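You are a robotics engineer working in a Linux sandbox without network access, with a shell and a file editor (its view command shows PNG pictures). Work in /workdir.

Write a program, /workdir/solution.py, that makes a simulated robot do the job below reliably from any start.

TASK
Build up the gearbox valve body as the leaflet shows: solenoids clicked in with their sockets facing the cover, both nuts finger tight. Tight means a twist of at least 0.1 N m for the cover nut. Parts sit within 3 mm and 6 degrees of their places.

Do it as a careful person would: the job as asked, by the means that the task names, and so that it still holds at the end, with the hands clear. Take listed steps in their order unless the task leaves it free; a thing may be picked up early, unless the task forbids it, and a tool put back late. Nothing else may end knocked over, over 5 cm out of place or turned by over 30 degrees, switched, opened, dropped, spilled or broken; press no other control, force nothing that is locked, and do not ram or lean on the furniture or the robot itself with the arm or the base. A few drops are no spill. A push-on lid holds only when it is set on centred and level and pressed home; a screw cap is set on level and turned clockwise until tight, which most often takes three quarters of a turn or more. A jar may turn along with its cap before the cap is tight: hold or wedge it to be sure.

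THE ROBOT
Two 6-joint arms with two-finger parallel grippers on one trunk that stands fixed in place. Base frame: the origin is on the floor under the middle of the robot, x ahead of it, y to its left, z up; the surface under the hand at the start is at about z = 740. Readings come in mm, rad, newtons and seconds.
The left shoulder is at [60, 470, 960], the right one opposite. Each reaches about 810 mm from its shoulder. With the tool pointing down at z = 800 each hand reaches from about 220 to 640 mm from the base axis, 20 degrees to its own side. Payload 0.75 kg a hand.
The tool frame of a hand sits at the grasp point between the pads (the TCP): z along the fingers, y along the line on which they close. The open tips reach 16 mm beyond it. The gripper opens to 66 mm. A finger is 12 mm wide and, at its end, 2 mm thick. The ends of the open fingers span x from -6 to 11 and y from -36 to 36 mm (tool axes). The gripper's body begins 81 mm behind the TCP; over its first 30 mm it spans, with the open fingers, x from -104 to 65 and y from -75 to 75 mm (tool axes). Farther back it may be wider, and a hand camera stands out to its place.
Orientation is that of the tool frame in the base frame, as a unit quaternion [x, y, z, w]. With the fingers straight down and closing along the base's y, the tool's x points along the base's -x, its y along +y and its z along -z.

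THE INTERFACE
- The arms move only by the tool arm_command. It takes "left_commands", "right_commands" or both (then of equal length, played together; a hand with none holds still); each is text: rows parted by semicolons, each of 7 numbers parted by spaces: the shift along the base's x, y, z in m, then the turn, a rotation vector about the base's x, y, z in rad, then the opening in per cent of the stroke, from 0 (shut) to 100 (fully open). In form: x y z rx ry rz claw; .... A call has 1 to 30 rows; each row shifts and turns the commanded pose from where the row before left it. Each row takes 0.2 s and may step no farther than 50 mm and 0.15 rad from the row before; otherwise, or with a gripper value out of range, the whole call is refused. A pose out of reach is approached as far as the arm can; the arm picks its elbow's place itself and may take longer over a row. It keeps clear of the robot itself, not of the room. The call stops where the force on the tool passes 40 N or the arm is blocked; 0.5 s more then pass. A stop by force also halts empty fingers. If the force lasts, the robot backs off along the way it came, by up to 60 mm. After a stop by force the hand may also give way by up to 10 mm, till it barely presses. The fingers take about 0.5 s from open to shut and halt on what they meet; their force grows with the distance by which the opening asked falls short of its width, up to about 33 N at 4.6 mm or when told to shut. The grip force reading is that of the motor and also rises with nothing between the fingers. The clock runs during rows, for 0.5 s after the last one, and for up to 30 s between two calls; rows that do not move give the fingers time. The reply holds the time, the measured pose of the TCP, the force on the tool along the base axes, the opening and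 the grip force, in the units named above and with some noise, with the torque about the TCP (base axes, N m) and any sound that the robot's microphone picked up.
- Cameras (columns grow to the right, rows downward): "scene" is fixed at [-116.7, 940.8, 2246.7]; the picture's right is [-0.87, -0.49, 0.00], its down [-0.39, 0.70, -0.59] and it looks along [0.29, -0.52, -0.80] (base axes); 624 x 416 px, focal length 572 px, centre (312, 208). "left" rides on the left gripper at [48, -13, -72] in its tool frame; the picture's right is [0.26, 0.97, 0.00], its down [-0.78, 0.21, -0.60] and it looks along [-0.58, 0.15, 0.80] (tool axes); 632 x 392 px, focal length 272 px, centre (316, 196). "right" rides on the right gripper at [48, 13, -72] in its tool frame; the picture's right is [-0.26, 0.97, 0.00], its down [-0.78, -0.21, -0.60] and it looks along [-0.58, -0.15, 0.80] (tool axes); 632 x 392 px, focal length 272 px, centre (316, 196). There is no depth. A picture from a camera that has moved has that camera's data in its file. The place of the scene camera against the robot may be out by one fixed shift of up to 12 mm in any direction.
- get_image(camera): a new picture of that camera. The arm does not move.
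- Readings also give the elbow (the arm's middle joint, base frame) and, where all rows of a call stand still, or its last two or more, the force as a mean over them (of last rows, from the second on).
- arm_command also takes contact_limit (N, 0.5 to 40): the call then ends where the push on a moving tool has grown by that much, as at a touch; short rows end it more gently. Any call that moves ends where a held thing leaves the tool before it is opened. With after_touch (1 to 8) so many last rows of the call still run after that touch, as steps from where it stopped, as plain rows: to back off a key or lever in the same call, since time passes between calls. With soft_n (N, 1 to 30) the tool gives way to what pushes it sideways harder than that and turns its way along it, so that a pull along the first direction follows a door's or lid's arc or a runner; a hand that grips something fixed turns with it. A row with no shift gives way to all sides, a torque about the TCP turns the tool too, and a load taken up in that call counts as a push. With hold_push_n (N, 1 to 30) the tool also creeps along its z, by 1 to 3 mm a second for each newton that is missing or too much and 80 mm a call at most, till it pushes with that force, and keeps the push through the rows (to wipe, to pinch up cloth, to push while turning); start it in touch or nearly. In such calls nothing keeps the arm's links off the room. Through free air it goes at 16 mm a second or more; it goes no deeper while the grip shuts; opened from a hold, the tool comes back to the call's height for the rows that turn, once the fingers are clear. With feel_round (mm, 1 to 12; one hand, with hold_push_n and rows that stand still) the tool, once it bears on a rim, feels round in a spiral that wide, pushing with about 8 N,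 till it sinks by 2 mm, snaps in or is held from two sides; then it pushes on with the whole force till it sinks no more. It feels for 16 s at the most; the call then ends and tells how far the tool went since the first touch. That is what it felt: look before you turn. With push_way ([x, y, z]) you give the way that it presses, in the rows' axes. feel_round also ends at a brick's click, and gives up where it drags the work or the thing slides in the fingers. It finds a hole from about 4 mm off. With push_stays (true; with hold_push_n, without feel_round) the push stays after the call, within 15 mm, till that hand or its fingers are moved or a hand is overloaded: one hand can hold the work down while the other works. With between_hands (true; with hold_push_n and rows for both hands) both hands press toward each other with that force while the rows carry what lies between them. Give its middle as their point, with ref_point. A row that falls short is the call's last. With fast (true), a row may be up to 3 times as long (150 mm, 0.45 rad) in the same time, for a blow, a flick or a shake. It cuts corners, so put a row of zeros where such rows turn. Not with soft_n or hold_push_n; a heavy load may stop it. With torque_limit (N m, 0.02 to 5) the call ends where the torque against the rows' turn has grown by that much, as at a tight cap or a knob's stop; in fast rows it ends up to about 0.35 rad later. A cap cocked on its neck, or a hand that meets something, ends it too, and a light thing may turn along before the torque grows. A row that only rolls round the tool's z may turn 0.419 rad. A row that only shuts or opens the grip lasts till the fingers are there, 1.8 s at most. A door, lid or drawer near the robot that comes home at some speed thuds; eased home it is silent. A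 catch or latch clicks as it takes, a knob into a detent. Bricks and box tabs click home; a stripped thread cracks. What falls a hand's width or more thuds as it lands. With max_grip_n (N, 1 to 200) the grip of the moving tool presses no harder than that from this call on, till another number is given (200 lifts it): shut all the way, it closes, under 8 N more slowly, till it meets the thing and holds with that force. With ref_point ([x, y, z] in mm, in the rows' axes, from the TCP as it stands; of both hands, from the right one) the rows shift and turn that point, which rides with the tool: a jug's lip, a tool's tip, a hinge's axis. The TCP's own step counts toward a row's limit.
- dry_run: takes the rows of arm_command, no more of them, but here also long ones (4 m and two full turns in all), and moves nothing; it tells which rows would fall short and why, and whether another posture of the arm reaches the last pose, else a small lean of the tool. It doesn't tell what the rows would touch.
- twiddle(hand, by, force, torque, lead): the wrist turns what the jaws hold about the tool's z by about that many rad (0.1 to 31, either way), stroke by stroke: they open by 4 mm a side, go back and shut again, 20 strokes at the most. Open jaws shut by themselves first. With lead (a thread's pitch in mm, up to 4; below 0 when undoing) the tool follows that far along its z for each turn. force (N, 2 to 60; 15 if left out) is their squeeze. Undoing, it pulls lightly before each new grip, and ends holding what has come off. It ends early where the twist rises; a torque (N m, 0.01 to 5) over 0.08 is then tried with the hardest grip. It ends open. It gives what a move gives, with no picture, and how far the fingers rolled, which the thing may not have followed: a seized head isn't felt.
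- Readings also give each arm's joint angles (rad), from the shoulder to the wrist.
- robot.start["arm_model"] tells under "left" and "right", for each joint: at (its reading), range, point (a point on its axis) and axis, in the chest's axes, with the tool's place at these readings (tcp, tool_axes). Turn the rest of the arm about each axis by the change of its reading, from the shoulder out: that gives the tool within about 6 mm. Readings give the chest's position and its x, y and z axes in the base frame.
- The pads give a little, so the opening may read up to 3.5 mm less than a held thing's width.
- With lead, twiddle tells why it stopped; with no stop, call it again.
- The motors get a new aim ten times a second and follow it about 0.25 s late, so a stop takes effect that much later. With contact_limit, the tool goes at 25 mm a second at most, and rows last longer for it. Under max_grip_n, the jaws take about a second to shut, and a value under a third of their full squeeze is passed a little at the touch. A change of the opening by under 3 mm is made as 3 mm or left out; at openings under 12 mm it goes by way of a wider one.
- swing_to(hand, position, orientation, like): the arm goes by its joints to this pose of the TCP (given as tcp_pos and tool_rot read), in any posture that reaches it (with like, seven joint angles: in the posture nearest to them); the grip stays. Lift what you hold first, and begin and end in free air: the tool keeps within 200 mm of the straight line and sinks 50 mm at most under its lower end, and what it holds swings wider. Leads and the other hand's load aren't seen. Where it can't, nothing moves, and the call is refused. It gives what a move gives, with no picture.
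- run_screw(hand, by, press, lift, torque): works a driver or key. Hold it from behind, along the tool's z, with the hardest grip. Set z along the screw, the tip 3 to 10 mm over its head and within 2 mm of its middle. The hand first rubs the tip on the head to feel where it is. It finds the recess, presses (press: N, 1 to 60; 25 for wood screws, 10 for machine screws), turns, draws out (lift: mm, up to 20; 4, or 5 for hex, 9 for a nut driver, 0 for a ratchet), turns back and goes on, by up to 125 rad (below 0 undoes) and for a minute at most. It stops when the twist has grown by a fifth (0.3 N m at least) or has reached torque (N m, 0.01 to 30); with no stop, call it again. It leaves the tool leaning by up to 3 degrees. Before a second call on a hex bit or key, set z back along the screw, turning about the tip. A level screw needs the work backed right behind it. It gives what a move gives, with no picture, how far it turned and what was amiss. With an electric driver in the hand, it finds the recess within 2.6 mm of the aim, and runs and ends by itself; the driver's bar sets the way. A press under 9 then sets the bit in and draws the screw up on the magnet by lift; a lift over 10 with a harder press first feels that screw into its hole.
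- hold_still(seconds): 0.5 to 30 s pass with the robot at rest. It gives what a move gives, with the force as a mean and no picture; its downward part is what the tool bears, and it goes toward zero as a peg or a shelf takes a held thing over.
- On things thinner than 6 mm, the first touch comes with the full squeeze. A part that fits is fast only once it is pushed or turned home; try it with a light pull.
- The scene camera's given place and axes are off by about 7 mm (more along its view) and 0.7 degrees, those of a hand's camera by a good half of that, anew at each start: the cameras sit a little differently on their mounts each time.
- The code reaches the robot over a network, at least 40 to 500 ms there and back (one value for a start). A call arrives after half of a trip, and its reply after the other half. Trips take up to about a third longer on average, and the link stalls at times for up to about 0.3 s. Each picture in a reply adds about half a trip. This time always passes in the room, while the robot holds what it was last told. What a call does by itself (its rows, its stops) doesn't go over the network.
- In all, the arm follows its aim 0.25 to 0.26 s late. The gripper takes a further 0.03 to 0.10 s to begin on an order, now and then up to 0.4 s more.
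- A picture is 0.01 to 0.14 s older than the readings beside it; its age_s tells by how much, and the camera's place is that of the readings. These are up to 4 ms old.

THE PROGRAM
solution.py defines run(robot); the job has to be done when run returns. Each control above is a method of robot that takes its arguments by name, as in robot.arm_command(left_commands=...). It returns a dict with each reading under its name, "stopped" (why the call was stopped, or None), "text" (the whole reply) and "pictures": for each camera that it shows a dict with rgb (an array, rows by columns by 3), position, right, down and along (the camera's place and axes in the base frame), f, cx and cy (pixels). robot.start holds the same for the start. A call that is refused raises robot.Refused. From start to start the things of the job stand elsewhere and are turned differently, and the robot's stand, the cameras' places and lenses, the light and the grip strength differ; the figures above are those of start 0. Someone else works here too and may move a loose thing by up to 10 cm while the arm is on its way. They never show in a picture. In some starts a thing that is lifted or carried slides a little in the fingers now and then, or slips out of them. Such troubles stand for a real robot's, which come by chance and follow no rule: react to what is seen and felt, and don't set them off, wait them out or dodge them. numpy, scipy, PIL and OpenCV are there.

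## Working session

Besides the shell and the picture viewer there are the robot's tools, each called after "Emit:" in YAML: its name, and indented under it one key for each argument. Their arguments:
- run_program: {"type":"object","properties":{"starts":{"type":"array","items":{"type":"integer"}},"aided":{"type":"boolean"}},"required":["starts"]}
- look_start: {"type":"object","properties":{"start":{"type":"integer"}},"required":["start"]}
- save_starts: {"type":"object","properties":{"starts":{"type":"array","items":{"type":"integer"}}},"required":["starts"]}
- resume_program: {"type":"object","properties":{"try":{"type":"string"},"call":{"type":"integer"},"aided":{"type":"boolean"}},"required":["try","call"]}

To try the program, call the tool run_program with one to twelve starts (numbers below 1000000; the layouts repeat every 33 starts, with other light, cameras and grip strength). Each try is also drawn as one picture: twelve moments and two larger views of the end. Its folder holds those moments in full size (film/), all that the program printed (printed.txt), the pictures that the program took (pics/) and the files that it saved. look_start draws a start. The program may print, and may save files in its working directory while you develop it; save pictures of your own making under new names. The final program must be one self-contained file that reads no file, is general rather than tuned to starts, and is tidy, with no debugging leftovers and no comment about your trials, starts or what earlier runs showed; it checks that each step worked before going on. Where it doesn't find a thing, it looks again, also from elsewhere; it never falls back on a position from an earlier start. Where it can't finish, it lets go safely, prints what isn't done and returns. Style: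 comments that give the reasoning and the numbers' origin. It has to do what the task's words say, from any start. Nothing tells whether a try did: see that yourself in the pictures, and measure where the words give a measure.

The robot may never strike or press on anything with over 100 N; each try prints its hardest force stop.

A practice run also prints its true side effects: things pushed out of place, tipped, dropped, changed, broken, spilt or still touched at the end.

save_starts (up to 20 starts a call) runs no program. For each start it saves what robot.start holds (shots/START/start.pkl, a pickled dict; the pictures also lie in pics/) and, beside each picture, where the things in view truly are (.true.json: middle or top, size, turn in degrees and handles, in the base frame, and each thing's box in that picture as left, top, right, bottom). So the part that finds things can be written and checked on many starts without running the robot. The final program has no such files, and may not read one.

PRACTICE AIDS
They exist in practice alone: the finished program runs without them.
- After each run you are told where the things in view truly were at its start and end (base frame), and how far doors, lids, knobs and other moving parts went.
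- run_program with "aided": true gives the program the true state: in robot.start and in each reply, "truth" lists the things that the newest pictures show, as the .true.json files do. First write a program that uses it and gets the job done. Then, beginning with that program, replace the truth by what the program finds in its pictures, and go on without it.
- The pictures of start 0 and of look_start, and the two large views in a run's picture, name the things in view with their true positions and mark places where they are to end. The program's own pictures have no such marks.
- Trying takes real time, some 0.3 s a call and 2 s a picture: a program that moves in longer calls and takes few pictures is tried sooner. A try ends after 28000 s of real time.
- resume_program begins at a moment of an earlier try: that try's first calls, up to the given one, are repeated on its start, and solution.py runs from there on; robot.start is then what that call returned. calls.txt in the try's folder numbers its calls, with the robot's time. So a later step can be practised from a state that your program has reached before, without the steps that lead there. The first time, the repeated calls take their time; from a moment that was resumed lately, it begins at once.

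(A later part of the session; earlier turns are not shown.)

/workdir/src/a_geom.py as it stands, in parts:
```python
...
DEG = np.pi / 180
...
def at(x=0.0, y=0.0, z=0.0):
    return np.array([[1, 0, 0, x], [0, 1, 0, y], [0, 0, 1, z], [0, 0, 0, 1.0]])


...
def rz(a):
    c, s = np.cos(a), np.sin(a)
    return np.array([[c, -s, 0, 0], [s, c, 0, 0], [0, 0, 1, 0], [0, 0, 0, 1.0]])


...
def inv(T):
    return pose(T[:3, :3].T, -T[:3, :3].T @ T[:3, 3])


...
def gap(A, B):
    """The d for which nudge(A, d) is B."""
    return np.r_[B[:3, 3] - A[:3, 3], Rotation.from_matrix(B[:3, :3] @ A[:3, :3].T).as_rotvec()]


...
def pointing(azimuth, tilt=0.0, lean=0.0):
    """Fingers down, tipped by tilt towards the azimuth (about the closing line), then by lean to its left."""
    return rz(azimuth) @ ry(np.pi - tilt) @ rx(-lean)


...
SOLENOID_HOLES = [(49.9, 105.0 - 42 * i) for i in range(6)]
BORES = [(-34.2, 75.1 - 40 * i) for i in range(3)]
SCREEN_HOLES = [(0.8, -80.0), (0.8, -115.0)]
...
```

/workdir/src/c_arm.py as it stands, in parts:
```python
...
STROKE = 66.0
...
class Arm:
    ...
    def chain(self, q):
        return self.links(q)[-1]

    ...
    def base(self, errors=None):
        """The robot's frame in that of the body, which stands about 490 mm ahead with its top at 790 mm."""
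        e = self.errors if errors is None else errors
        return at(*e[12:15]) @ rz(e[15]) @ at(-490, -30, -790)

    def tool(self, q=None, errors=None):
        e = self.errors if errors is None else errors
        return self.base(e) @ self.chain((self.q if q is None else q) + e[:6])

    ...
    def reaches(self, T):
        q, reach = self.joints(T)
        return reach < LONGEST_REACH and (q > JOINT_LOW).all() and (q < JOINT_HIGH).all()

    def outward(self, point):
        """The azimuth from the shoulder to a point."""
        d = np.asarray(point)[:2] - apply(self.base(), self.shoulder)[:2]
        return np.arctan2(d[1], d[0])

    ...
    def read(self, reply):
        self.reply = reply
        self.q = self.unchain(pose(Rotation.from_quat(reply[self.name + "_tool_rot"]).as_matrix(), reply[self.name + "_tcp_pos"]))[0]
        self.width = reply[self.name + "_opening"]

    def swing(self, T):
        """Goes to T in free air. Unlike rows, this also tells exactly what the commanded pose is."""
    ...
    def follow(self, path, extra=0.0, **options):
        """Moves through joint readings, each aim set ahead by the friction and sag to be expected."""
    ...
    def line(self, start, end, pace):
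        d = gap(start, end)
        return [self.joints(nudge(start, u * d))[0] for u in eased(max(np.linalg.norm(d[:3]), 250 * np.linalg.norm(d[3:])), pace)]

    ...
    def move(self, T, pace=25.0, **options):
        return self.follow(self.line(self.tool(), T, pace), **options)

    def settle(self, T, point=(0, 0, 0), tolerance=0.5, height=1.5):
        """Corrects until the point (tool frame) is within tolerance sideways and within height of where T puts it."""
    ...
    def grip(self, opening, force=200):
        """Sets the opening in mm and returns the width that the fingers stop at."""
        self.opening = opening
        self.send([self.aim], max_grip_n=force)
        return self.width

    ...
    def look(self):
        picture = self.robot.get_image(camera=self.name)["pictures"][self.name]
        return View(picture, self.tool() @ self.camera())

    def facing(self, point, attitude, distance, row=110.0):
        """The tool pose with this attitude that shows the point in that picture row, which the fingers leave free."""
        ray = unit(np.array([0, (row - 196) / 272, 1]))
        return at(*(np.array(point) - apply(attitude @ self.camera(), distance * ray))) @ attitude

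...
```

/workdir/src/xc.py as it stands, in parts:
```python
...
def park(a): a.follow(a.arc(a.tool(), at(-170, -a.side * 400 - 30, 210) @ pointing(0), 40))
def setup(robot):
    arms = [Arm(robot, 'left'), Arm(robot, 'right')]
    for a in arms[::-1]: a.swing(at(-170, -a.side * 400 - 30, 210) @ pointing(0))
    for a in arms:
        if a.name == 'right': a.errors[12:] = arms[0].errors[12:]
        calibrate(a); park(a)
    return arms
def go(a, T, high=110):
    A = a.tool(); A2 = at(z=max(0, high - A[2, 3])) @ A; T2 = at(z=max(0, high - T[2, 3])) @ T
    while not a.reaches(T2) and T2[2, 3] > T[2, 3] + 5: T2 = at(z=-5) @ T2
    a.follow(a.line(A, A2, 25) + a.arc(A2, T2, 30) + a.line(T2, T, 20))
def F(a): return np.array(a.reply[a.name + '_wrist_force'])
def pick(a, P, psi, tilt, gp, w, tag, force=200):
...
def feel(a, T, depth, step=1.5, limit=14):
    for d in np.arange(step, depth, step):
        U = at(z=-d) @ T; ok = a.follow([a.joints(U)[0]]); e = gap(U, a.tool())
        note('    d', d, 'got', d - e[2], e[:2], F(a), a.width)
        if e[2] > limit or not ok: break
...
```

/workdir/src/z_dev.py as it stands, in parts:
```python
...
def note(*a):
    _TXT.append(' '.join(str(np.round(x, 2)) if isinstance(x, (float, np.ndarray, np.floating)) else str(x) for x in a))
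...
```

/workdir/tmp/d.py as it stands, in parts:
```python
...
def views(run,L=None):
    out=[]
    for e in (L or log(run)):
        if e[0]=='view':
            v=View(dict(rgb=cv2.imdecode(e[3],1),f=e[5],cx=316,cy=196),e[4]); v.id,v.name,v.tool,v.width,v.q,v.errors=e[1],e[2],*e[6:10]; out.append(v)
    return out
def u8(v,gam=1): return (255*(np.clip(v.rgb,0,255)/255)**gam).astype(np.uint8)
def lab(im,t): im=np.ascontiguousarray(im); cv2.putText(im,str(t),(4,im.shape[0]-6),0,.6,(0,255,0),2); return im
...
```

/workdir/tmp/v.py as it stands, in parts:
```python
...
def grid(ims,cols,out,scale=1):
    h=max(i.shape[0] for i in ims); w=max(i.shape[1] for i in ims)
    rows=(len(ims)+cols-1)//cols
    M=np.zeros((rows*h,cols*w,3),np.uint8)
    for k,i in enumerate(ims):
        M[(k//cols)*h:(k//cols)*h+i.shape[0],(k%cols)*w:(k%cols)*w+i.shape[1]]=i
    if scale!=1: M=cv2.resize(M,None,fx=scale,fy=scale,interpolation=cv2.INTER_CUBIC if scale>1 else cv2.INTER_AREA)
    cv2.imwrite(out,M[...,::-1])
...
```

```bash
cd /workdir; cat src/c_arm.py src/xc.py src/x2.py src/z_dev.py tmp/build.sh tmp/d.py tmp/v.py tmp/g.py
```

```text
# ---------------------------------------------------------------- one arm

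# Link lengths and joint ranges, from robot.start["arm_model"]. The upper arm is cranked by CRANK.
UPPER_ARM, CRANK, FOREARM, HAND = 305.85, 0.19595, 300.0, 199.7
LONGEST_REACH = 598.0  # of the wrist; straighter than this, the elbow no longer follows well
# The wrist stays bent by 0.3 rad at least, as its two rolls line up at zero.
JOINT_LOW, JOINT_HIGH = np.array([[-2.9, -1.7, 0.1, -2.0, 0.3, -2.9], [2.9, 1.17, 2.9, 2.0, 2.1, 2.9]])
STIFFNESS = np.array([300.0, 450.0, 400.0, 100.0, 200.0, 100.0])  # N m / rad, measured by pressing on the bench
STROKE = 66.0
# Unknowns of the calibration and how large they may be: six joint offsets, the camera's shift and turn on its
# mount, and the shift and turn of the robot's frame against the body.
SPREAD = np.array([0.002, 0.01, 0.01, 0.08, 0.08, 0.08] + [8] * 3 + [0.007] * 3 + [300, 300, 6, 0.3])


def lead(q, way):
    """How far each joint's aim must lie ahead of where it is to stop, moving up (way 1) or down (way -1).

    Friction grows with the load, so the sag and the friction of shoulder and elbow both go by the links' levers.
    The factors are fitted to slow sweeps of each joint in free air.
    """
    a, b, c = np.sin([q[1] + CRANK, q[1] + q[2], q[1] + q[2] + q[4]])
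    up = np.array([2.1, -7.4 * a - 1.7 * b, 1.1 * b - 4.4 * c, 3.0, 3.5 - 1.8 * c, 2.0])
    down = np.array([-2.1, -24.9 * a - 19.7 * b - 2.5 * c, -15.1 * b - 5.0 * c, -3.0, -3.5 - 1.8 * c, -2.0])
    return np.where(way > 0, up, down) / 1000


def eased(length, pace):
    """Fractions of a way, one for each row, that start and end gently and step about pace at the most."""
    count = max(1, int(np.ceil(1.4 * length / pace)))
    u = np.arange(1, count + 1) / count
    return 0.75 * (1 - np.cos(np.pi * u)) / 2 + 0.25 * u


class Arm:
    """An arm with its hand camera. Poses are the true ones in the body's frame; q are joint readings.

    The readings are off by a constant angle in each joint, so these are worked out from pictures of the body.
    """

    def __init__(self, robot, name):
        self.robot, self.name, self.side = robot, name, (-1 if name == "left" else 1)
        self.shoulder = np.array([60.0, -470.0 * self.side, 960.0])
        self.mount = rz(15 * DEG * self.side) @ at(51, 0, -72.3) @ ry(-36.7 * DEG) @ rz(np.pi / 2)
        self.errors, self.sights, self.fingers = np.zeros(16), [], None
        self.way, self.trim, self.opening = np.ones(6), np.zeros(6), STROKE
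        self.read(robot.start)
        self.aim = self.q.copy()

    # -- kinematics

    def links(self, q):
        """The frames after each joint, in the robot's frame."""
        s, frames, T = self.side, [], at(*self.shoulder)
        for step in (rz(s * q[0]), ry(q[1] + CRANK), at(z=UPPER_ARM) @ ry(q[2] - CRANK), at(z=FOREARM) @ rz(s * q[3]),
                     ry(q[4]), rz(s * q[5]) @ at(z=HAND)):
            T = T @ step
            frames.append(T)
        return frames

    def chain(self, q):
        return self.links(q)[-1]

    def unchain(self, T):
        """The joint angles for a pose in the robot's frame, and the wrist's distance from the shoulder."""
        w = T[:3, 3] - HAND * T[:3, 2] - self.shoulder
        waist, reach = np.arctan2(w[1], w[0]), np.linalg.norm(w)
        bend = np.arccos(np.clip((reach ** 2 - UPPER_ARM ** 2 - FOREARM ** 2) / (2 * UPPER_ARM * FOREARM), -1, 1))
        lift = np.arctan2(np.hypot(w[0], w[1]), w[2]) - np.arctan2(FOREARM * np.sin(bend), UPPER_ARM + FOREARM * np.cos(bend))
        M = (rz(waist) @ ry(lift + bend))[:3, :3].T @ T[:3, :3]
        return np.array([self.side * waist, lift - CRANK, bend + CRANK, self.side * np.arctan2(M[1, 2], M[0, 2]),
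                         np.arccos(np.clip(M[2, 2], -1, 1)), self.side * np.arctan2(M[2, 1], -M[2, 0])]), reach

    def base(self, errors=None):
        """The robot's frame in that of the body, which stands about 490 mm ahead with its top at 790 mm."""
        e = self.errors if errors is None else errors
        return at(*e[12:15]) @ rz(e[15]) @ at(-490, -30, -790)

    def tool(self, q=None, errors=None):
        e = self.errors if errors is None else errors
        return self.base(e) @ self.chain((self.q if q is None else q) + e[:6])

    def camera(self, errors=None):
        """The camera's pose in the tool frame."""
        return nudge(self.mount, (self.errors if errors is None else errors)[6:12])

    def joints(self, T):
        q, reach = self.unchain(inv(self.base()) @ T)
        return q - self.errors[:6], reach

    def reaches(self, T):
        q, reach = self.joints(T)
        return reach < LONGEST_REACH and (q > JOINT_LOW).all() and (q < JOINT_HIGH).all()

    def outward(self, point):
        """The azimuth from the shoulder to a point."""
        d = np.asarray(point)[:2] - apply(self.base(), self.shoulder)[:2]
        return np.arctan2(d[1], d[0])

    def jacobian(self, point):
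        """Shift of a point that rides on the tool, and the tool's turn, for each joint's turn."""
        frames = [self.base() @ T for T in self.links(self.q + self.errors[:6])]
        axes = [T[:3, k] * (self.side if k == 2 else 1) for T, k in zip(frames, (2, 1, 1, 2, 1, 2))]
        return np.array([np.r_[np.cross(a, point - T[:3, 3]), a] for a, T in zip(axes, frames)]).T

    # -- moving

    def read(self, reply):
        self.reply = reply
        self.q = self.unchain(pose(Rotation.from_quat(reply[self.name + "_tool_rot"]).as_matrix(), reply[self.name + "_tcp_pos"]))[0]
        self.width = reply[self.name + "_opening"]

    def swing(self, T):
        """Goes to T in free air. Unlike rows, this also tells exactly what the commanded pose is."""
        q = self.joints(T)[0]
        self.way = np.sign(q - self.q)
        self.aim = q + lead(q, self.way)
        A = self.chain(self.aim)
        self.read(self.robot.swing_to(hand=self.name, position=A[:3, 3].tolist(),
                                      orientation=Rotation.from_matrix(A[:3, :3]).as_quat().tolist()))

    def send(self, aims, **options):
        """Plays joint aims as rows. Returns False where the robot stopped them."""
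        claw, rows, last = np.clip(100 * self.opening / STROKE, 0, 100), [], self.aim
        for aim in aims:
            d = gap(self.chain(last), self.chain(aim))
            count = int(max(np.linalg.norm(d[:3]) / 45, np.linalg.norm(d[3:]) / 0.135)) + 1
            poses = [self.chain(last + (aim - last) * k / count) for k in range(count + 1)]
            rows += [gap(A, B) / [1000, 1000, 1000, 1, 1, 1] for A, B in zip(poses, poses[1:])]
            last = aim
        for first in range(0, len(rows), 30):
            text = ";".join(" ".join(f"{v:.6f}" for v in (*row, claw)) for row in rows[first:first + 30])
            self.read(self.robot.arm_command(**{self.name + "_commands": text}, **options))
            if self.reply["stopped"]:
                self.aim = self.q.copy()  # after a stop the commanded pose is the measured one
                return False
        self.aim = last
        return True

    def follow(self, path, extra=0.0, **options):
        """Moves through joint readings, each aim set ahead by the friction and sag to be expected."""
        aims, last = [], self.q
        for q in path:
            moving = abs(q - last) > 0.0015
            self.way, last = np.where(moving, np.sign(q - last), self.way), np.where(moving, q, last)
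            aims.append(q + lead(q, self.way) + self.trim + extra)
        return self.send(aims, **options)

    def line(self, start, end, pace):
        d = gap(start, end)
        return [self.joints(nudge(start, u * d))[0] for u in eased(max(np.linalg.norm(d[:3]), 250 * np.linalg.norm(d[3:])), pace)]

    def arc(self, start, end, pace):
        """A way that is straight in the joints, and so stays within reach."""
        a, b = self.joints(start)[0], self.joints(end)[0]
        length = max(np.linalg.norm(gap(start, end)[:3]), 250 * abs(b - a).max())
        return [a + u * (b - a) for u in eased(length, pace)]

    def move(self, T, pace=25.0, **options):
        return self.follow(self.line(self.tool(), T, pace), **options)

    def settle(self, T, point=(0, 0, 0), tolerance=0.5, height=1.5):
        """Corrects until the point (tool frame) is within tolerance sideways and within height of where T puts it."""
        for _ in range(7):
            now = self.tool()
            miss = np.r_[apply(T, point) - apply(now, point), gap(now, T)[3:]]
            if np.hypot(*miss[:2]) < tolerance and abs(miss[2]) < height and np.linalg.norm(miss[3:]) < 0.02:
                return True
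            # Damped, since the aims scatter by some mrad in a way that hardly moves the tool.
            J = self.jacobian(apply(now, point)) * np.array([1, 1, 0.5, 60, 60, 60])[:, None]
            step = np.linalg.solve(J.T @ J + 50.0 ** 2 * np.eye(6), J.T @ (miss * [1, 1, 0.5, 60, 60, 60]))
            self.way = np.where(abs(step) > [0.0005, 0.002, 0.001, 0.001, 0.001, 0.002], np.sign(step), self.way)
            self.trim = np.clip(self.trim + 0.6 * step, -0.03, 0.03)
            q = self.joints(T)[0]
            self.send([q + lead(q, self.way) + self.trim])
        return False

    def grip(self, opening, force=200):
        """Sets the opening in mm and returns the width that the fingers stop at."""
        self.opening = opening
        self.send([self.aim], max_grip_n=force)
        return self.width

    # -- looking

    def look(self):
        picture = self.robot.get_image(camera=self.name)["pictures"][self.name]
        return View(picture, self.tool() @ self.camera())

    def facing(self, point, attitude, distance, row=110.0):
        """The tool pose with this attitude that shows the point in that picture row, which the fingers leave free."""
        ray = unit(np.array([0, (row - 196) / 272, 1]))
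        return at(*(np.array(point) - apply(attitude @ self.camera(), distance * ray))) @ attitude

    def learn(self, view, fit):
        """Takes a sight of the body into the calibration and moves the view to where it then stands."""
        # The readings are good to about 0.25 mm and 1.2 mrad at the tool.
        lever = np.eye(6)
        lever[:3, 3:] = np.cross(np.eye(3), fit.T[:3, 3] - self.tool()[:3, 3]).T
        cov = 0.3 * fit.cov + lever @ np.diag([0.25 ** 2] * 3 + [0.0012 ** 2] * 3) @ lever.T
        self.sights.append((self.q.copy(), inv(view.T) @ fit.T, np.linalg.cholesky(np.linalg.inv(cov)).T))
        self.calibrate()
        view.T = self.tool() @ self.camera()

    def calibrate(self):
        def misses(x):
            e = x * SPREAD
            camera = self.camera(e)
            out = [x] + [weight @ gap(np.eye(4), self.tool(q, e) @ camera @ seen) for q, seen, weight in self.sights[-30:]]
            if self.fingers:
                out.append(self.fingers[1] @ gap(np.eye(4), camera @ self.fingers[0]))
            return np.concatenate(out)

        self.errors = least_squares(misses, self.errors / SPREAD, loss="soft_l1", f_scale=2.0, x_scale="jac", max_nfev=12).x * SPREAD

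    def learn_fingers(self, views):
        """Finds the camera's place against the open fingers, which alone stay dark in all of the views."""
        view = views[-1]
        view = View({"rgb": view.rgb, "f": view.f, "cx": view.centre[0] + 0.5, "cy": view.centre[1] + 0.5}, self.mount)
        fit = fit_fingers(view, np.median([v.rgb.max(2) for v in views], 0).astype(np.float32))
        if fit.share > 0.6:
            self.fingers = (inv(self.mount) @ fit.T, np.linalg.cholesky(np.linalg.inv(0.3 * fit.cov)).T)
            self.calibrate()

def calibrate(arm):
    s = -arm.side
    arm.swing(arm.facing((0, 30 * s, 0), pointing(arm.outward((0, 0))), 300, 130))
    view = arm.look(); fit = search_body(view)
    arm.learn(view, fit); views = [view]
    for (x, y), turn, tilt, lean, dist in (((0, 40), 60, 0, 0, 210), ((0, 50), 0, 0, 22, 200), ((0, 60), 0, -20, 0, 220), ((0, 40), -60, 0, 0, 210),
                                     ((0, 50), 0, 0, -22, 200), ((0, 0), 0, 25, 0, 190), ((0, 70), 20, 0, 0, 160)):
        for back in range(0, 200, 20):
            p = np.array([x, y * s, 0.]); az = arm.outward(p); p[:2] -= back * np.array([np.cos(az), np.sin(az)])
            T = arm.facing(p, pointing(az, tilt * DEG, lean * DEG) @ rz(turn * DEG * s), dist)
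            if arm.reaches(T): break
        arm.follow(arm.arc(arm.tool(), T, 40))
        view = arm.look(); views.append(view)
        fit = fit_body(view, np.eye(4), [20] * 3 + [.1] * 3, (16, 12, 8, 5, 3, 2))
        if fit.share < .6: fit = search_body(view)
        if fit.hits > 100: arm.learn(view, fit)
        if len(views) == 5: arm.learn_fingers(views)
    note(arm.name, arm.errors * ([1e3] * 6 + [1] * 3 + [1e3] * 3 + [1] * 3 + [1e3]))
def park(a): a.follow(a.arc(a.tool(), at(-170, -a.side * 400 - 30, 210) @ pointing(0), 40))
def setup(robot):
    arms = [Arm(robot, 'left'), Arm(robot, 'right')]
    for a in arms[::-1]: a.swing(at(-170, -a.side * 400 - 30, 210) @ pointing(0))
    for a in arms:
        if a.name == 'right': a.errors[12:] = arms[0].errors[12:]
        calibrate(a); park(a)
    return arms
def go(a, T, high=110):
    A = a.tool(); A2 = at(z=max(0, high - A[2, 3])) @ A; T2 = at(z=max(0, high - T[2, 3])) @ T
    while not a.reaches(T2) and T2[2, 3] > T[2, 3] + 5: T2 = at(z=-5) @ T2
    a.follow(a.line(A, A2, 25) + a.arc(A2, T2, 30) + a.line(T2, T, 20))
def F(a): return np.array(a.reply[a.name + '_wrist_force'])
def pick(a, P, psi, tilt, gp, w, tag, force=200):
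    T = P @ pointing(psi, tilt * DEG) @ at(-gp[0], 0, -gp[1]); a.opening = min(66, w + 12)
    go(a, at(z=45) @ T); note(tag, 'pre', a.look().id)
    a.move(at(z=22) @ T, 12); a.settle(at(z=22) @ T, tolerance=1); note(tag, 'pre2', a.look().id)
    a.move(T, 8); note('  at', gap(a.tool(), T)[:3], F(a), a.look().id)
    note('  width', a.grip(0, force), a.reply[a.name + '_gripper_force'], gap(a.tool(), T)[:3], a.look().id)
    G = inv(a.tool()) @ P; G[1, 3] = 0
    a.move(at(z=45) @ a.tool(), 8); note('  lifted', a.width, F(a), a.look().id)
    return G
def show(a, b, G):
    T = at(-170, -60, 120) @ pointing(-a.side * -1.0) ; go(a, T, 130)
    p = apply(a.tool() @ G, (0, 0, -20))
    for d in (0,):
        V = b.facing(p, pointing(b.outward(p), 60 * DEG), 170, 90); b.follow(b.arc(b.tool(), V, 40)); note('  side', b.look().id, (a.tool() @ G)[:3, 3]); LOG.append(('held', a.tool() @ G))
    park(b)
def feel(a, T, depth, step=1.5, limit=14):
    for d in np.arange(step, depth, step):
        U = at(z=-d) @ T; ok = a.follow([a.joints(U)[0]]); e = gap(U, a.tool())
        note('    d', d, 'got', d - e[2], e[:2], F(a), a.width)
        if e[2] > limit or not ok: break
def drop(a, w):
    a.grip(w); note('  released', a.look().id); a.move(at(z=45) @ a.tool(), 10); note('  after', a.look().id)
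def run(robot):
    L, R = setup(robot)
    W = lambda x, y, z: at(x - 489, y - 80, z - 790)
    yaw = 31 * DEG
    # solenoid (green)
    P = W(468, 383, 814) @ rz(yaw) @ at(2.5, 0, 0)
    G = pick(L, P @ at(z=-9), 0, 0, (2.5, 7), 28, 'solenoid') @ at(z=9)
    show(L, R, G)
    T = at(*SOLENOID_HOLES[0], 66 + 5) @ inv(G); go(L, T, 130); L.settle(T, tolerance=.8); note('hover', L.look().id)
    feel(L, T, 60); drop(L, 40); park(L)
    # screen
    P = W(326, -185, 786)
    G = pick(R, P @ at(z=-7), 31 * DEG, 0, (2.5, 9), 14, 'screen') @ at(z=7)
    show(R, L, G)
    T = at(*SCREEN_HOLES[1], 40 + 5) @ inv(G); go(R, T, 100); R.settle(T, tolerance=.8); note('hover', R.look().id)
    feel(R, T, 45, limit=8); drop(R, 26)
    # pipe
    P = W(361, -242, 799) @ rz(yaw)
    G = pick(R, P @ at(z=-7), -np.pi / 2 + np.pi, 0, (2.5, 7), 10, 'pipe') @ at(z=7)
    show(R, L, G)
    T = at(-49.2, -98, 53 + 5) @ inv(G); go(R, T, 100); R.settle(T, tolerance=.8); note('hover', R.look().id)
    feel(R, T, 45, limit=10); drop(R, 26)
    # piston
    P = W(580, -229, 764)
    G = pick(R, P @ at(z=-5), .9, 25, (4, 11), 30, 'piston') @ at(z=5)
    show(R, L, G)
    T = at(*BORES[2], 24 + 5) @ rz(.1) @ inv(G); go(R, T, 90); R.settle(T, tolerance=.8); note('hover', R.look().id, R.reaches(T))
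    feel(R, T, 35, limit=8); drop(R, 42)
    # spring
    P = W(355, -137, 778)
    G = pick(R, P @ at(z=-6), 1.0, 25, (4, 11), 18, 'spring') @ at(z=6)
    show(R, L, G)
    T = at(*BORES[2], 32 + 12) @ inv(G); go(R, T, 90); R.settle(T, tolerance=.8); note('hover', R.look().id)
    feel(R, T, 40, limit=6); drop(R, 30)
    # nut
    P = W(525, -212, 753)
    G = pick(R, P @ at(z=-4), .5, 0, (1, 12), 17, 'nut') @ at(z=4)
    show(R, L, G); park(R)
    # cover
    P = W(609, 335, 768) @ rz(-14 * DEG)
    G = pick(L, P @ at(z=-12), -np.pi / 2, 0, (2.5, 7), 44, 'cover') @ at(z=12)
    show(L, R, G)
    T = at(*BORES[1], 28 + 48) @ inv(G); go(L, T, 110); L.settle(T, tolerance=.8); note('hover', L.look().id)
    feel(L, T, 60, limit=6); drop(L, 60)


# ---- development harness
import pickle as _pickle, traceback as _tb, time as _time
np.set_printoptions(suppress=True, linewidth=220, precision=2)
LOG = []
_TXT = []
def note(*a):
    _TXT.append(' '.join(str(np.round(x, 2)) if isinstance(x, (float, np.ndarray, np.floating)) else str(x) for x in a))
class _Rec:
    def __init__(s, robot): s._r = robot; s.start = robot.start; s.Refused = robot.Refused; s.n = 0; s.t = 0
    def __getattr__(s, k):
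        f = getattr(s._r, k)
        def call(**kw):
            r = f(**kw); s.n += 1; s.t = r.get('t', s.t)
            x = [l for l in r['text'].split('\n') if not l.startswith(('t:', 'left_', 'right_', 'chest', 'left joints', 'right joints', 'taken'))]
            if x or r.get('stopped'): note('  #%d t=%.1f' % (s.n, s.t), k, r.get('stopped'), x)
            LOG.append(('call', s.n, k, kw, {a: b for a, b in r.items() if a not in ('pictures',)}))
            return r
        return call
_look = Arm.look
def _look2(self):
    v = _look(self); v.id = self.robot.n
    LOG.append(('view', v.id, self.name, cv2.imencode('.png', v.rgb.astype(np.uint8))[1], v.T.copy(), v.f, self.tool(), self.width, self.q.copy(), self.errors.copy()))
    return v
Arm.look = _look2
_run = run
def run(robot):
    t0 = _time.process_time()
    try: _run(_Rec(robot))
    except BaseException: note(_tb.format_exc()); print(_tb.format_exc()[-600:])
    finally:
        note('cpu', _time.process_time() - t0)
        _pickle.dump(LOG, open('log.pkl', 'wb')); open('notes.txt', 'w').write('\n'.join(_TXT) + '\n')
#!/bin/bash
cd /workdir/src; cat [a-h]_*.py $1 z_dev.py > ../solution.py; python3 -m py_compile ../solution.py; rm -rf ../__pycache__
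import sys,pickle,time,glob
for _f in sorted(glob.glob('/workdir/src/[a-h]_*.py')): exec(compile(open(_f).read(),_f,'exec'))
np.set_printoptions(suppress=True,linewidth=200,precision=2)
from v import grid,plot
def log(run): return pickle.load(open(f'/workdir/runs/{run}/log.pkl','rb'))
def views(run,L=None):
    out=[]
    for e in (L or log(run)):
        if e[0]=='view':
            v=View(dict(rgb=cv2.imdecode(e[3],1),f=e[5],cx=316,cy=196),e[4]); v.id,v.name,v.tool,v.width,v.q,v.errors=e[1],e[2],*e[6:10]; out.append(v)
    return out
def u8(v,gam=1): return (255*(np.clip(v.rgb,0,255)/255)**gam).astype(np.uint8)
def lab(im,t): im=np.ascontiguousarray(im); cv2.putText(im,str(t),(4,im.shape[0]-6),0,.6,(0,255,0),2); return im
def dots(im,uv,s=1,c=(0,255,0)):
    for p in uv:
        if np.isfinite(p).all() and abs(p).max()<5000: cv2.circle(im,tuple(np.round(((p+.5)*s-.5)*8).astype(int)),6,c,-1,cv2.LINE_AA,3)
import sys,pickle,cv2,numpy as np
def logs(run): return pickle.load(open(f'/workdir/runs/{run}/log.pkl','rb'))
def img(e): return e[2]['pictures'][e[0]]['rgb']
def grid(ims,cols,out,scale=1):
    h=max(i.shape[0] for i in ims); w=max(i.shape[1] for i in ims)
    rows=(len(ims)+cols-1)//cols
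    M=np.zeros((rows*h,cols*w,3),np.uint8)
    for k,i in enumerate(ims):
        M[(k//cols)*h:(k//cols)*h+i.shape[0],(k%cols)*w:(k%cols)*w+i.shape[1]]=i
    if scale!=1: M=cv2.resize(M,None,fx=scale,fy=scale,interpolation=cv2.INTER_CUBIC if scale>1 else cv2.INTER_AREA)
    cv2.imwrite(out,M[...,::-1])
def plot(panels,out,w=1200,h=150):
    cols=[(0,0,0),(200,80,0),(0,0,220),(0,150,0),(150,0,150),(0,150,200)]
    M=np.full((h*len(panels),w,3),255,np.uint8)
    for k,Y in enumerate(panels):
        Y=np.array(Y,float); Y=Y[:,None] if Y.ndim==1 else Y; lo,hi=np.nanmin(Y),np.nanmax(Y)+1e-9
        for c in range(Y.shape[1]):
            P=np.c_[50+np.arange(len(Y))*(w-60)/max(len(Y)-1,1),k*h+8+(hi-Y[:,c])/(hi-lo)*(h-16)]
            cv2.polylines(M,[(P*16).astype(np.int32)],False,cols[c%6],1,cv2.LINE_AA,4)
        cv2.putText(M,'%.1f'%hi,(0,k*h+14),0,.4,(0,0,0));cv2.putText(M,'%.1f'%lo,(0,k*h+h-6),0,.4,(0,0,0)); cv2.line(M,(0,k*h),(w,k*h),(180,180,180))
    cv2.imwrite(out,M)
import numpy as np, pickle, json
def load(s): return pickle.load(open(f'/workdir/shots/{s}/start.pkl','rb'))
def ray(p,u,v):
    d=np.array(p['along'])+np.array(p['right'])*(u-p['cx'])/p['f']+np.array(p['down'])*(v-p['cy'])/p['f']
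    return d/np.linalg.norm(d)
def hit(p,u,v,z):
    d=ray(p,u,v); o=np.array(p['position']); return o+d*(z-o[2])/d[2]
def proj(p,X):
    d=np.asarray(X,float)-np.array(p['position'])
    return np.stack([p['cx']+p['f']*(d@np.array(p['right']))/(d@np.array(p['along'])),p['cy']+p['f']*(d@np.array(p['down']))/(d@np.array(p['along']))],-1)
def truth(s):
    th={}
    for c in ('scene','left','right'):
        for t in json.load(open(f'/workdir/shots/{s}/pics/000_{c}.true.json'))['things']:
            th[(t['name'],tuple(t['centre']))]=t
    return list(th.values())
```

```bash
cd /workdir/tmp; cat > a16.py <<'E'
from d import *
V={v.id:v for v in views('011_start0')}
print(sorted(V))
grid([lab(u8(V[i]),i) for i in (38,41,43,45,47,51,62,91,93)],3,'a.png',0.9)
grid([lab(u8(V[i]),i) for i in (96,101,103,107,111,122,132,134,136,141,143,147)],3,'b.png',0.9)
E
OMP_NUM_THREADS=1 python3 a16.py; cat ../runs/011_start0/notes.txt | cut -c1-220 | head -120
```

```text
[4, 6, 8, 10, 12, 14, 16, 18, 21, 23, 25, 27, 29, 31, 33, 35, 38, 41, 43, 45, 47, 51, 62, 91, 93, 96, 101, 103, 105, 107, 111, 122, 132, 134, 136, 141, 143, 145, 147]
left [  0.     4.38   3.68 -11.44 -30.64  16.42   0.46  -1.09  -0.05  -2.85  -0.99   5.89  -6.92 -52.57   1.32  -3.06]
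right [ -0.    -0.13   3.21  44.24 -29.6   21.78   4.33   0.01  -8.86  -4.51   5.08  -6.78   0.36 -57.56  -0.47 -15.62]
solenoid pre 38
solenoid pre2 41
  at [ 0.48  0.52 -0.74] [0.  0.7 1.9] 43
  width 26.5 33.0 [0.59 1.   0.07] 45
  lifted 26.5 [ 0.4  0.5 -5.4] 47
  side 51 [-171.6   -58.43  119.67]
hover 62
    d 1.5 got 3.55 [-0.38 -0.27] [-6.3  3.2 -0.5] 26.5
    d 3.0 got 4.0 [-0.09 -0.07] [ 9.2 -5.5 -0.9] 26.5
    d 4.5 got 4.1 [0.31 0.22] [-5.4  3.7  1. ] 26.5
    d 6.0 got 4.4 [0.81 0.23] [-1.4  0.5  1.1] 26.5
    d 7.5 got 4.9 [ 1.1  -0.07] [-0.7  1.7  2.2] 26.5
    d 9.0 got 8.99 [ 0.78 -0.15] [ 2.4 -1.   1. ] 26.5
    d 10.5 got 10.49 [ 0.77 -0.25] [-4.7  2.6 -1.6] 26.5
    d 12.0 got 10.81 [ 0.87 -0.35] [-5.3  2.3 -1.4] 26.5
    d 13.5 got 14.58 [ 0.63 -0.14] [ 2.7 -2.5  0.8] 26.5
    d 15.0 got 15.52 [ 1.14 -0.34] [-5.6  3.7 -1.9] 26.5
    d 16.5 got 18.39 [ 0.81 -0.23] [10.8 -7.9 -2.5] 26.5
    d 18.0 got 18.3 [ 0.92 -0.33] [-5.4  3.1  0.4] 26.5
    d 19.5 got 20.21 [ 0.61 -0.63] [ 2.2 -2.2  0.9] 26.5
    d 21.0 got 22.7 [ 0.49 -0.22] [ 3.8 -2.7  2.5] 26.5
    d 22.5 got 23.01 [ 0.59 -0.32] [-1.   1.3  0.2] 26.5
    d 24.0 got 24.5 [ 0.47 -0.42] [ 1.9 -1.7  1.2] 26.5
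    d 25.5 got 25.0 [ 0.67 -0.42] [-1.6 -0.2  4.7] 26.5
    d 27.0 got 25.0 [ 0.67 -0.42] [ 2.1 -1.4  5.8] 26.5
    d 28.5 got 25.66 [ 1.46 -0.52] [ 3.2 -2.9 11.7] 26.5
    d 30.0 got 25.56 [ 1.46 -0.52] [ 1.5 -0.2 13.5] 26.5
    d 31.5 got 25.57 [ 1.47 -0.51] [ 0.5 -0.2  9.9] 26.5
    d 33.0 got 25.56 [ 1.46 -0.52] [-0.1  0.5 11.4] 26.5
    d 34.5 got 25.56 [ 1.56 -0.52] [-0.1  1.2 12.9] 26.5
    d 36.0 got 25.66 [ 1.66 -0.62] [-2.4  0.6 16.5] 26.5
    d 37.5 got 25.76 [ 1.66 -0.62] [-2.7  1.  17.6] 26.5
    d 39.0 got 25.85 [ 1.96 -0.82] [-3.   1.7 19.8] 26.5
    d 40.5 got 25.74 [ 2.16 -0.72] [-5.7  3.9 18.3] 26.5
  released 91
  after 93
screen pre 96
screen pre2 101
  at [-0.36 -0.29 -1.19] [0.9 1.5 1.7] 103
  width 12.6 33.3 [-0.36 -0.68 -0.79] 105
  lifted 12.6 [ 0.1 -0.9 -3.9] 107
  side 111 [-172.84  -62.9   116.54]
  #112 t=154.4 arm_command None ['left hand out of reach, approached as far as the arm can: row 6 (row 6: the arm would meet the other arm; short by 11.0 mm and 0.035 rad)']
  #113 t=155.4 arm_command None ['left hand out of reach, approached as far as the arm can: row 2 (row 2: joint 4 at its end (1 is at the shoulder); short by 12.0 mm and 0.07 rad)']
hover 122
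    d 1.5 got 2.84 [-2.88 -6.86] [1.9 1.3 8.3] 12.6
    d 3.0 got 3.54 [-6.36 -5.  ] [-2.5 -2.6  5.1] 12.6
    d 4.5 got 3.54 [-6.03 -5.51] [-0.2 -0.3  5.7] 12.6
    d 6.0 got 3.32 [-5.86 -5.51] [-1.4 -1.2  7.2] 12.6
    d 7.5 got 3.2 [-2.75 -6.85] [ 0.6 -0.1 12.1] 12.6
    d 9.0 got 3.0 [-1.72 -6.88] [ 0.3  1.  12.2] 12.6
    d 10.5 got 3.07 [-1.51 -6.55] [-0.1  0.3 14.4] 12.6
    d 12.0 got 3.08 [-1.53 -6.56] [-1.1 -2.  16.1] 12.6
  released 132
  after 134
pipe pre 136
pipe pre2 141
  at [-0.97 -1.77 -0.6 ] [1.4 1.  1.5] 143
  width 8.5 33.1 [-1.79 -1.91 -0.24] 145
  lifted 8.5 [ 0.2 -0.2 -3.3] 147
Traceback (most recent call last):
  File "solution.py", line 609, in run
    try: _run(_Rec(robot))
         ~~~~^^^^^^^^^^^^^
  File "solution.py", line 555, in run
    show(R, L, G)
    ~~~~^^^^^^^^^
  File "solution.py", line 527, in show
    V = b.facing(p, pointing(b.outward(p), 60 * DEG), 170, 90); b.follow(b.arc(b.tool(), V, 40)); note('  side', b.look().id, (a.tool() @ G)[:3, 3]); LOG.append(('held', a.tool() @ G))
                                                                ~~~~~~~~^^^^^^^^^^^^^^^^^^^^^^^^
  File "solution.py", line 405, in follow
    return self.send(aims, **options)
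           ~~~~~~~~~^^^^^^^^^^^^^^^^^
  File "solution.py", line 391, in send
    self.read(self.robot.arm_command(**{self.name + "_commands": text}, **options))
              ~~~~~~~~~~~~~~~~~~~~~~^^^^^^^^^^^^^^^^^^^^^^^^^^^^^^^^^^^^^^^^^^^^^^
  File "solution.py", line 594, in call
    r = f(**kw); s.n += 1; s.t = r.get('t', s.t)
Refused: row 1 steps farther than a row can; nothing moved

cpu 2.78
```

View /workdir/tmp/a.png

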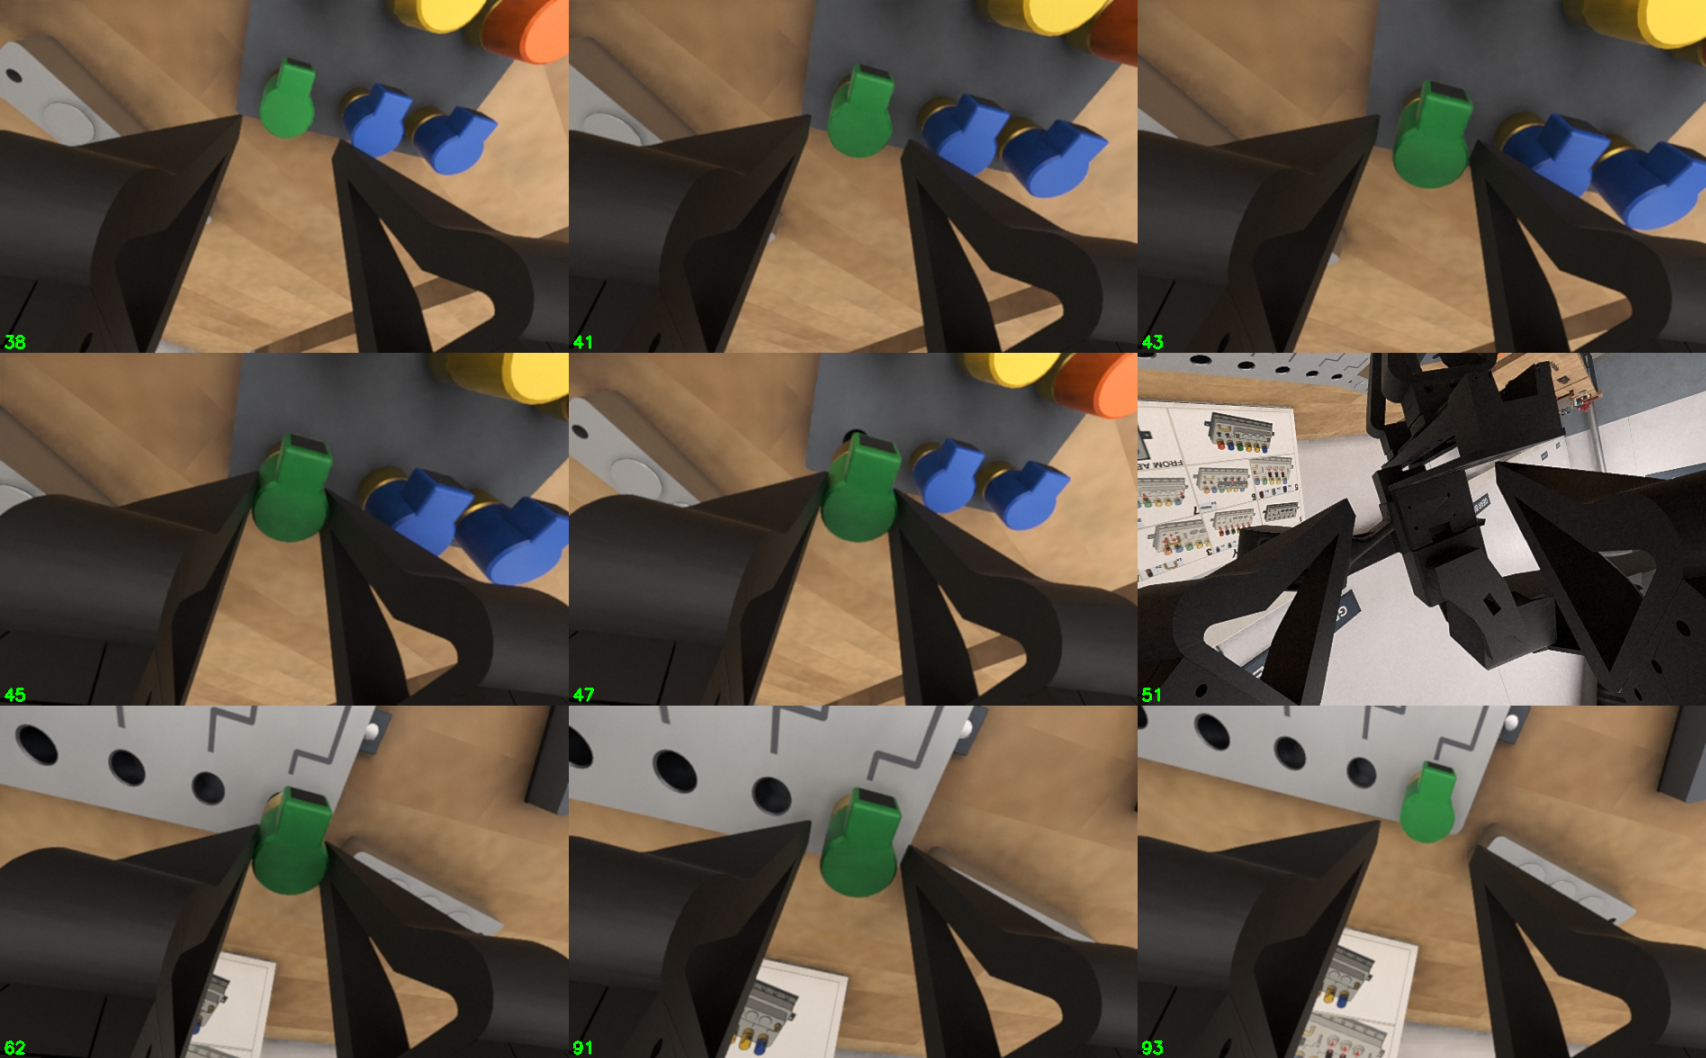

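View /workdir/tmp/b.png

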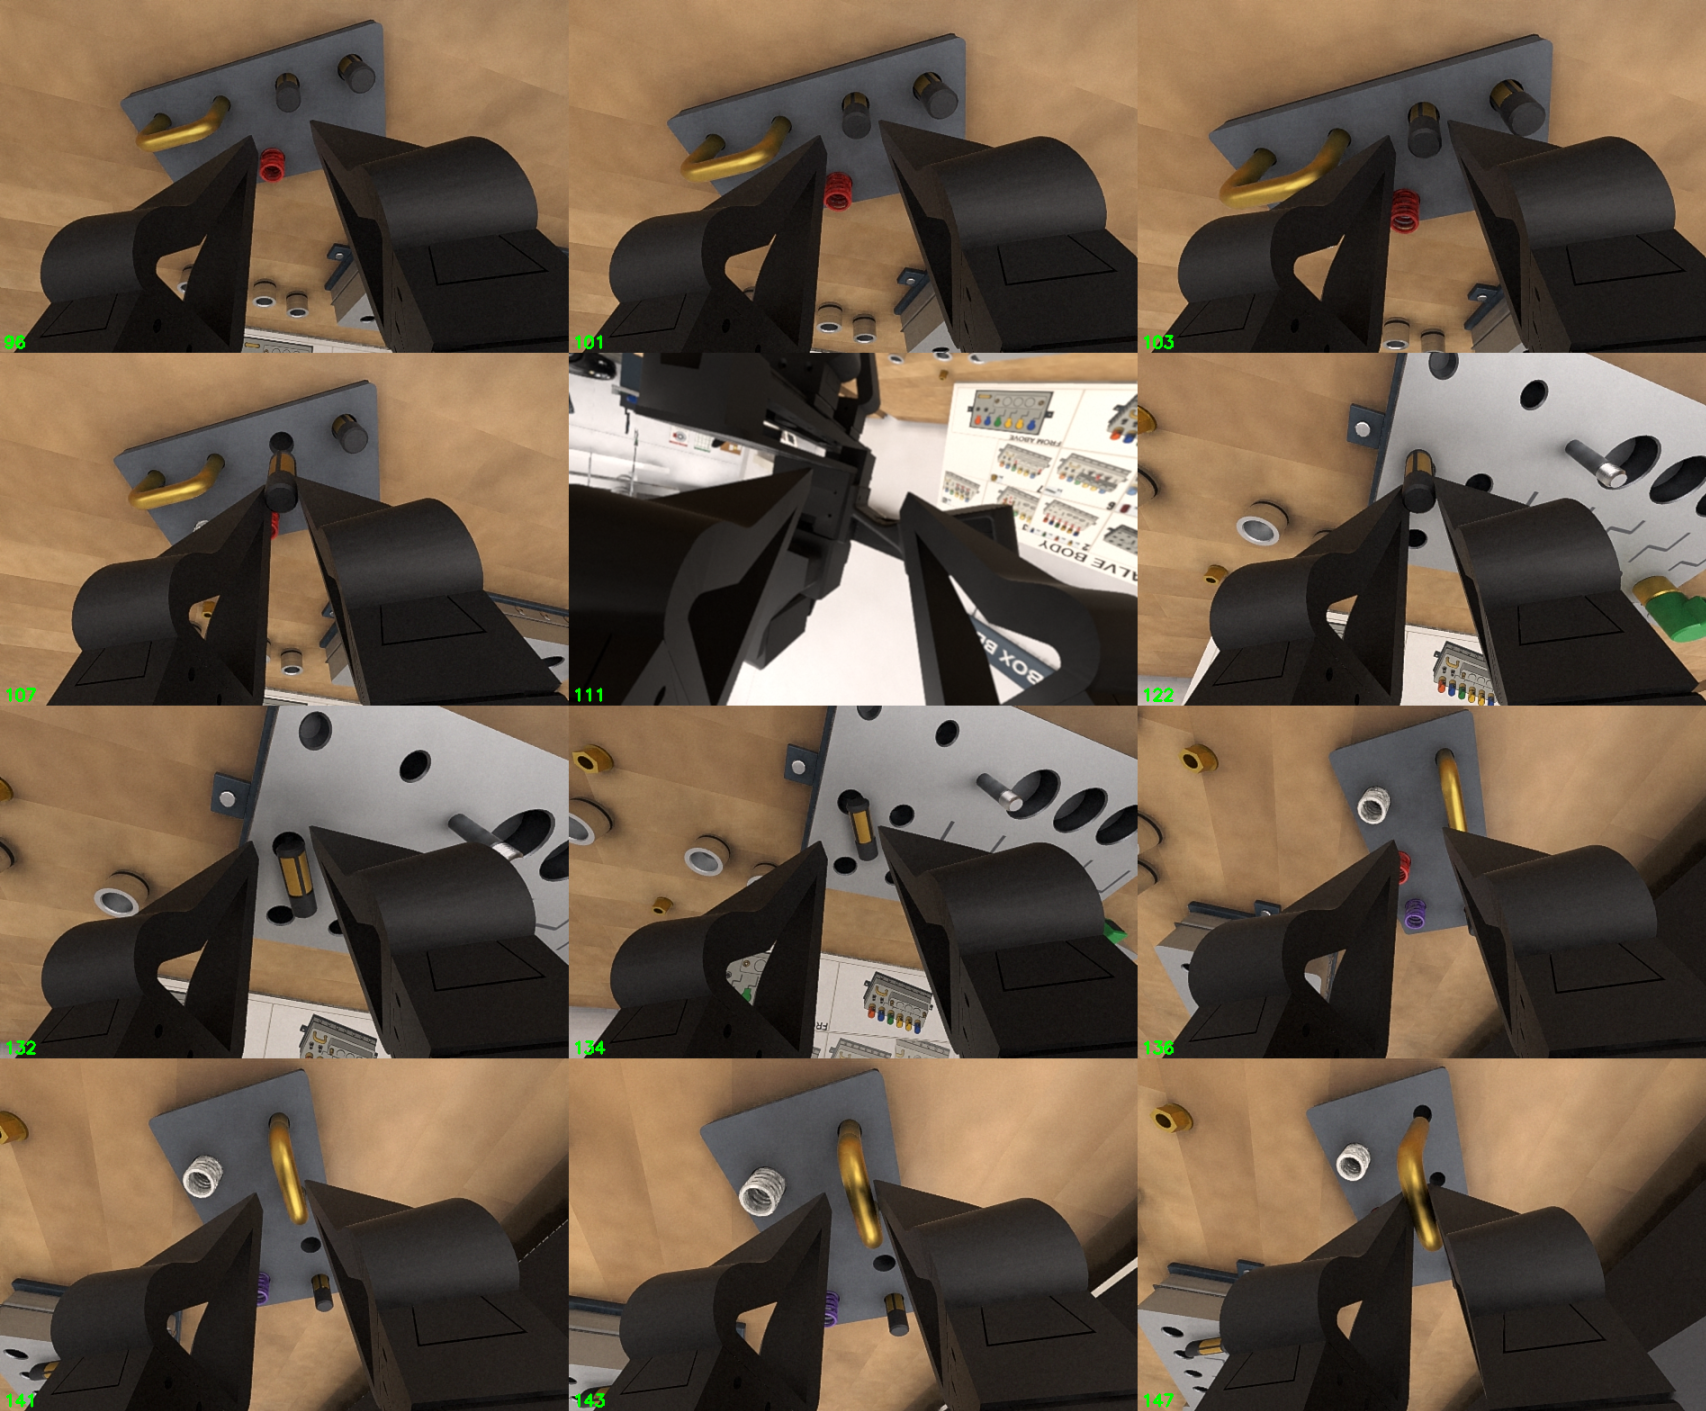

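```bash
cd /workdir/src; python3 - <<'E'
s=open('c_arm.py').read()
old=s[s.index('    def send(self, aims'):s.index('    def follow(')]
new='''    def rows(self, a, b):
        """Rows from one joint aim to another, within the limits of 50 mm and 0.15 rad a row."""
        d = gap(self.chain(a), self.chain(b))
        if np.linalg.norm(d[:3]) < 48 and np.linalg.norm(d[3:]) < 0.145 and abs(b - a).max() < 0.5:
            return [d / [1000, 1000, 1000, 1, 1, 1]]
        return self.rows(a, (a + b) / 2) + self.rows((a + b) / 2, b)

    def send(self, aims, **options):
        """Plays joint aims as rows. Returns False where the robot stopped them or fell short."""
        claw = np.clip(100 * self.opening / STROKE, 0, 100)
        rows = [row for a, b in zip([self.aim] + aims, aims) for row in self.rows(a, b)]
        for first in range(0, len(rows), 30):
            text = ";".join(" ".join(f"{v:.6f}" for v in (*row, claw)) for row in rows[first:first + 30])
            self.read(self.robot.arm_command(**{self.name + "_commands": text}, **options))
            if self.reply["stopped"] or "out of reach" in self.reply["text"]:
                self.aim = self.q.copy()  # after a stop the commanded pose is the measured one
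                return False
        self.aim = aims[-1]
        return True

'''
s=s.replace(old,new)
open('c_arm.py','w').write(s)
E
cat > x3.py <<'E'
def push(a, n, rows=10, **kw):
    A = a.tool(); way = (inv(a.base())[:3, :3] @ [0, 0, -1]).tolist()
    a.send([a.aim] * rows, hold_push_n=n, push_way=way, **kw); note('   push', n, kw, gap(A, a.tool()) * [1, 1, 1, 57, 57, 57], 'z', a.tool()[2, 3], F(a), a.width)
def drop(a, w):
    a.grip(w); note('  released', a.tool()[2, 3], a.look().id); a.move(at(z=55) @ a.tool(), 10); note('  after', a.look().id, a.tool()[2, 3]); a.swing(a.tool()); a.trim *= 0; note('  swung', a.tool()[2, 3])
def down(a, T, d, pace=3):
    U = at(z=-d) @ T; a.follow(a.line(T, U, pace)); note('   down', d, gap(U, a.tool()) * [1, 1, 1, 57, 57, 57], F(a), a.width)
def inspect(a, p, tilts=(-15, 10)):
    a.opening = 66
    for t in tilts:
        T = a.facing(p, pointing(a.outward(p), t * DEG), 190, 100)
        if a.reaches(T): go(a, T, 120); note('  inspect', a.look().id)
def run(robot):
    L, R = setup(robot)
    W = lambda x, y, z: at(x - 489, y - 80, z - 790)
    yaw = 31 * DEG
    # solenoid (green)
    P = W(468, 383, 814) @ rz(yaw) @ at(2.5, 0, 0)
    G = pick(L, P @ at(z=-9), 0, 0, (2.5, 7), 28, 'solenoid') @ at(z=9)
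    T = at(*SOLENOID_HOLES[0], 66 + 5) @ inv(G); go(L, T, 130); L.settle(T, tolerance=.8); note('hover', T[2, 3], L.look().id)
    down(L, T, 25)
    for n in (8, 14, 20, 26, 30): push(L, n, 15)
    note(L.look().id); drop(L, 40); inspect(L, (50, 105, 20)); park(L)
    # screen
    P = W(326, -185, 786)
    G = pick(R, P @ at(z=-7), 31 * DEG, 0, (2.5, 9), 14, 'screen') @ at(z=7)
    T = at(*SCREEN_HOLES[1], 40 + 5) @ rz(.5) @ inv(G); go(R, T, 100); R.settle(T, tolerance=.8); note('hover', T[2, 3], R.look().id)
    feel(R, T, 45, 3, limit=6)
    for n in (8, 16): push(R, n, 15)
    drop(R, 26)
    # pipe
    P = W(361, -242, 799) @ rz(yaw)
    G = pick(R, P @ at(z=-7), -np.pi / 2 + np.pi, 0, (2.5, 7), 10, 'pipe') @ at(z=7)
    T = at(-49.2, -98, 53 + 5) @ inv(G); go(R, T, 100); R.settle(T, tolerance=.8); note('hover', T[2, 3], R.look().id)
    feel(R, T, 45, 3, limit=6)
    push(R, 12, 5, feel_round=4); push(R, 20, 15)
    drop(R, 26); inspect(R, (-30, -100, 10))
    # piston
    P = W(580, -229, 764)
    G = pick(R, P @ at(z=-5), .9, 25, (4, 11), 30, 'piston') @ at(z=5)
    T = at(*BORES[2], 24 + 5) @ rz(.1) @ inv(G); go(R, T, 90); R.settle(T, tolerance=.8); note('hover', T[2, 3], R.look().id, R.reaches(T))
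    feel(R, T, 35, 3, limit=6); push(R, 8, 15); drop(R, 42)
    # spring
    P = W(355, -137, 778)
    G = pick(R, P @ at(z=-6), 1.0, 25, (4, 11), 18, 'spring') @ at(z=6)
    T = at(*BORES[2], 32 + 12) @ inv(G); go(R, T, 90); R.settle(T, tolerance=.8); note('hover', T[2, 3], R.look().id)
    feel(R, T, 40, 3, limit=5); drop(R, 30); inspect(R, (-34, -10, 10)); park(R)
    # cover
    P = W(609, 335, 768) @ rz(-14 * DEG)
    inspect(L, P[:3, 3])
    G = pick(L, P @ at(z=-12), -np.pi / 2, 0, (2.5, 7), 44, 'cover') @ at(z=12)
    T = at(*BORES[1], 28 + 48) @ inv(G); go(L, T, 110); L.settle(T, tolerance=.8); note('hover', T[2, 3], L.look().id)
    feel(L, T, 60, 3, limit=6); push(L, 8, 15); drop(L, 60); inspect(L, (-34, 70, 20)); park(L)
    # nut
    P = W(525, -212, 753)
    inspect(R, P[:3, 3])
    G = pick(R, P @ at(z=-4), .5, 0, (1, 12), 17, 'nut') @ at(z=4)
    park(R)
E
/workdir/tmp/build.sh "xc.py x3.py"
```

```text
(no output)
```

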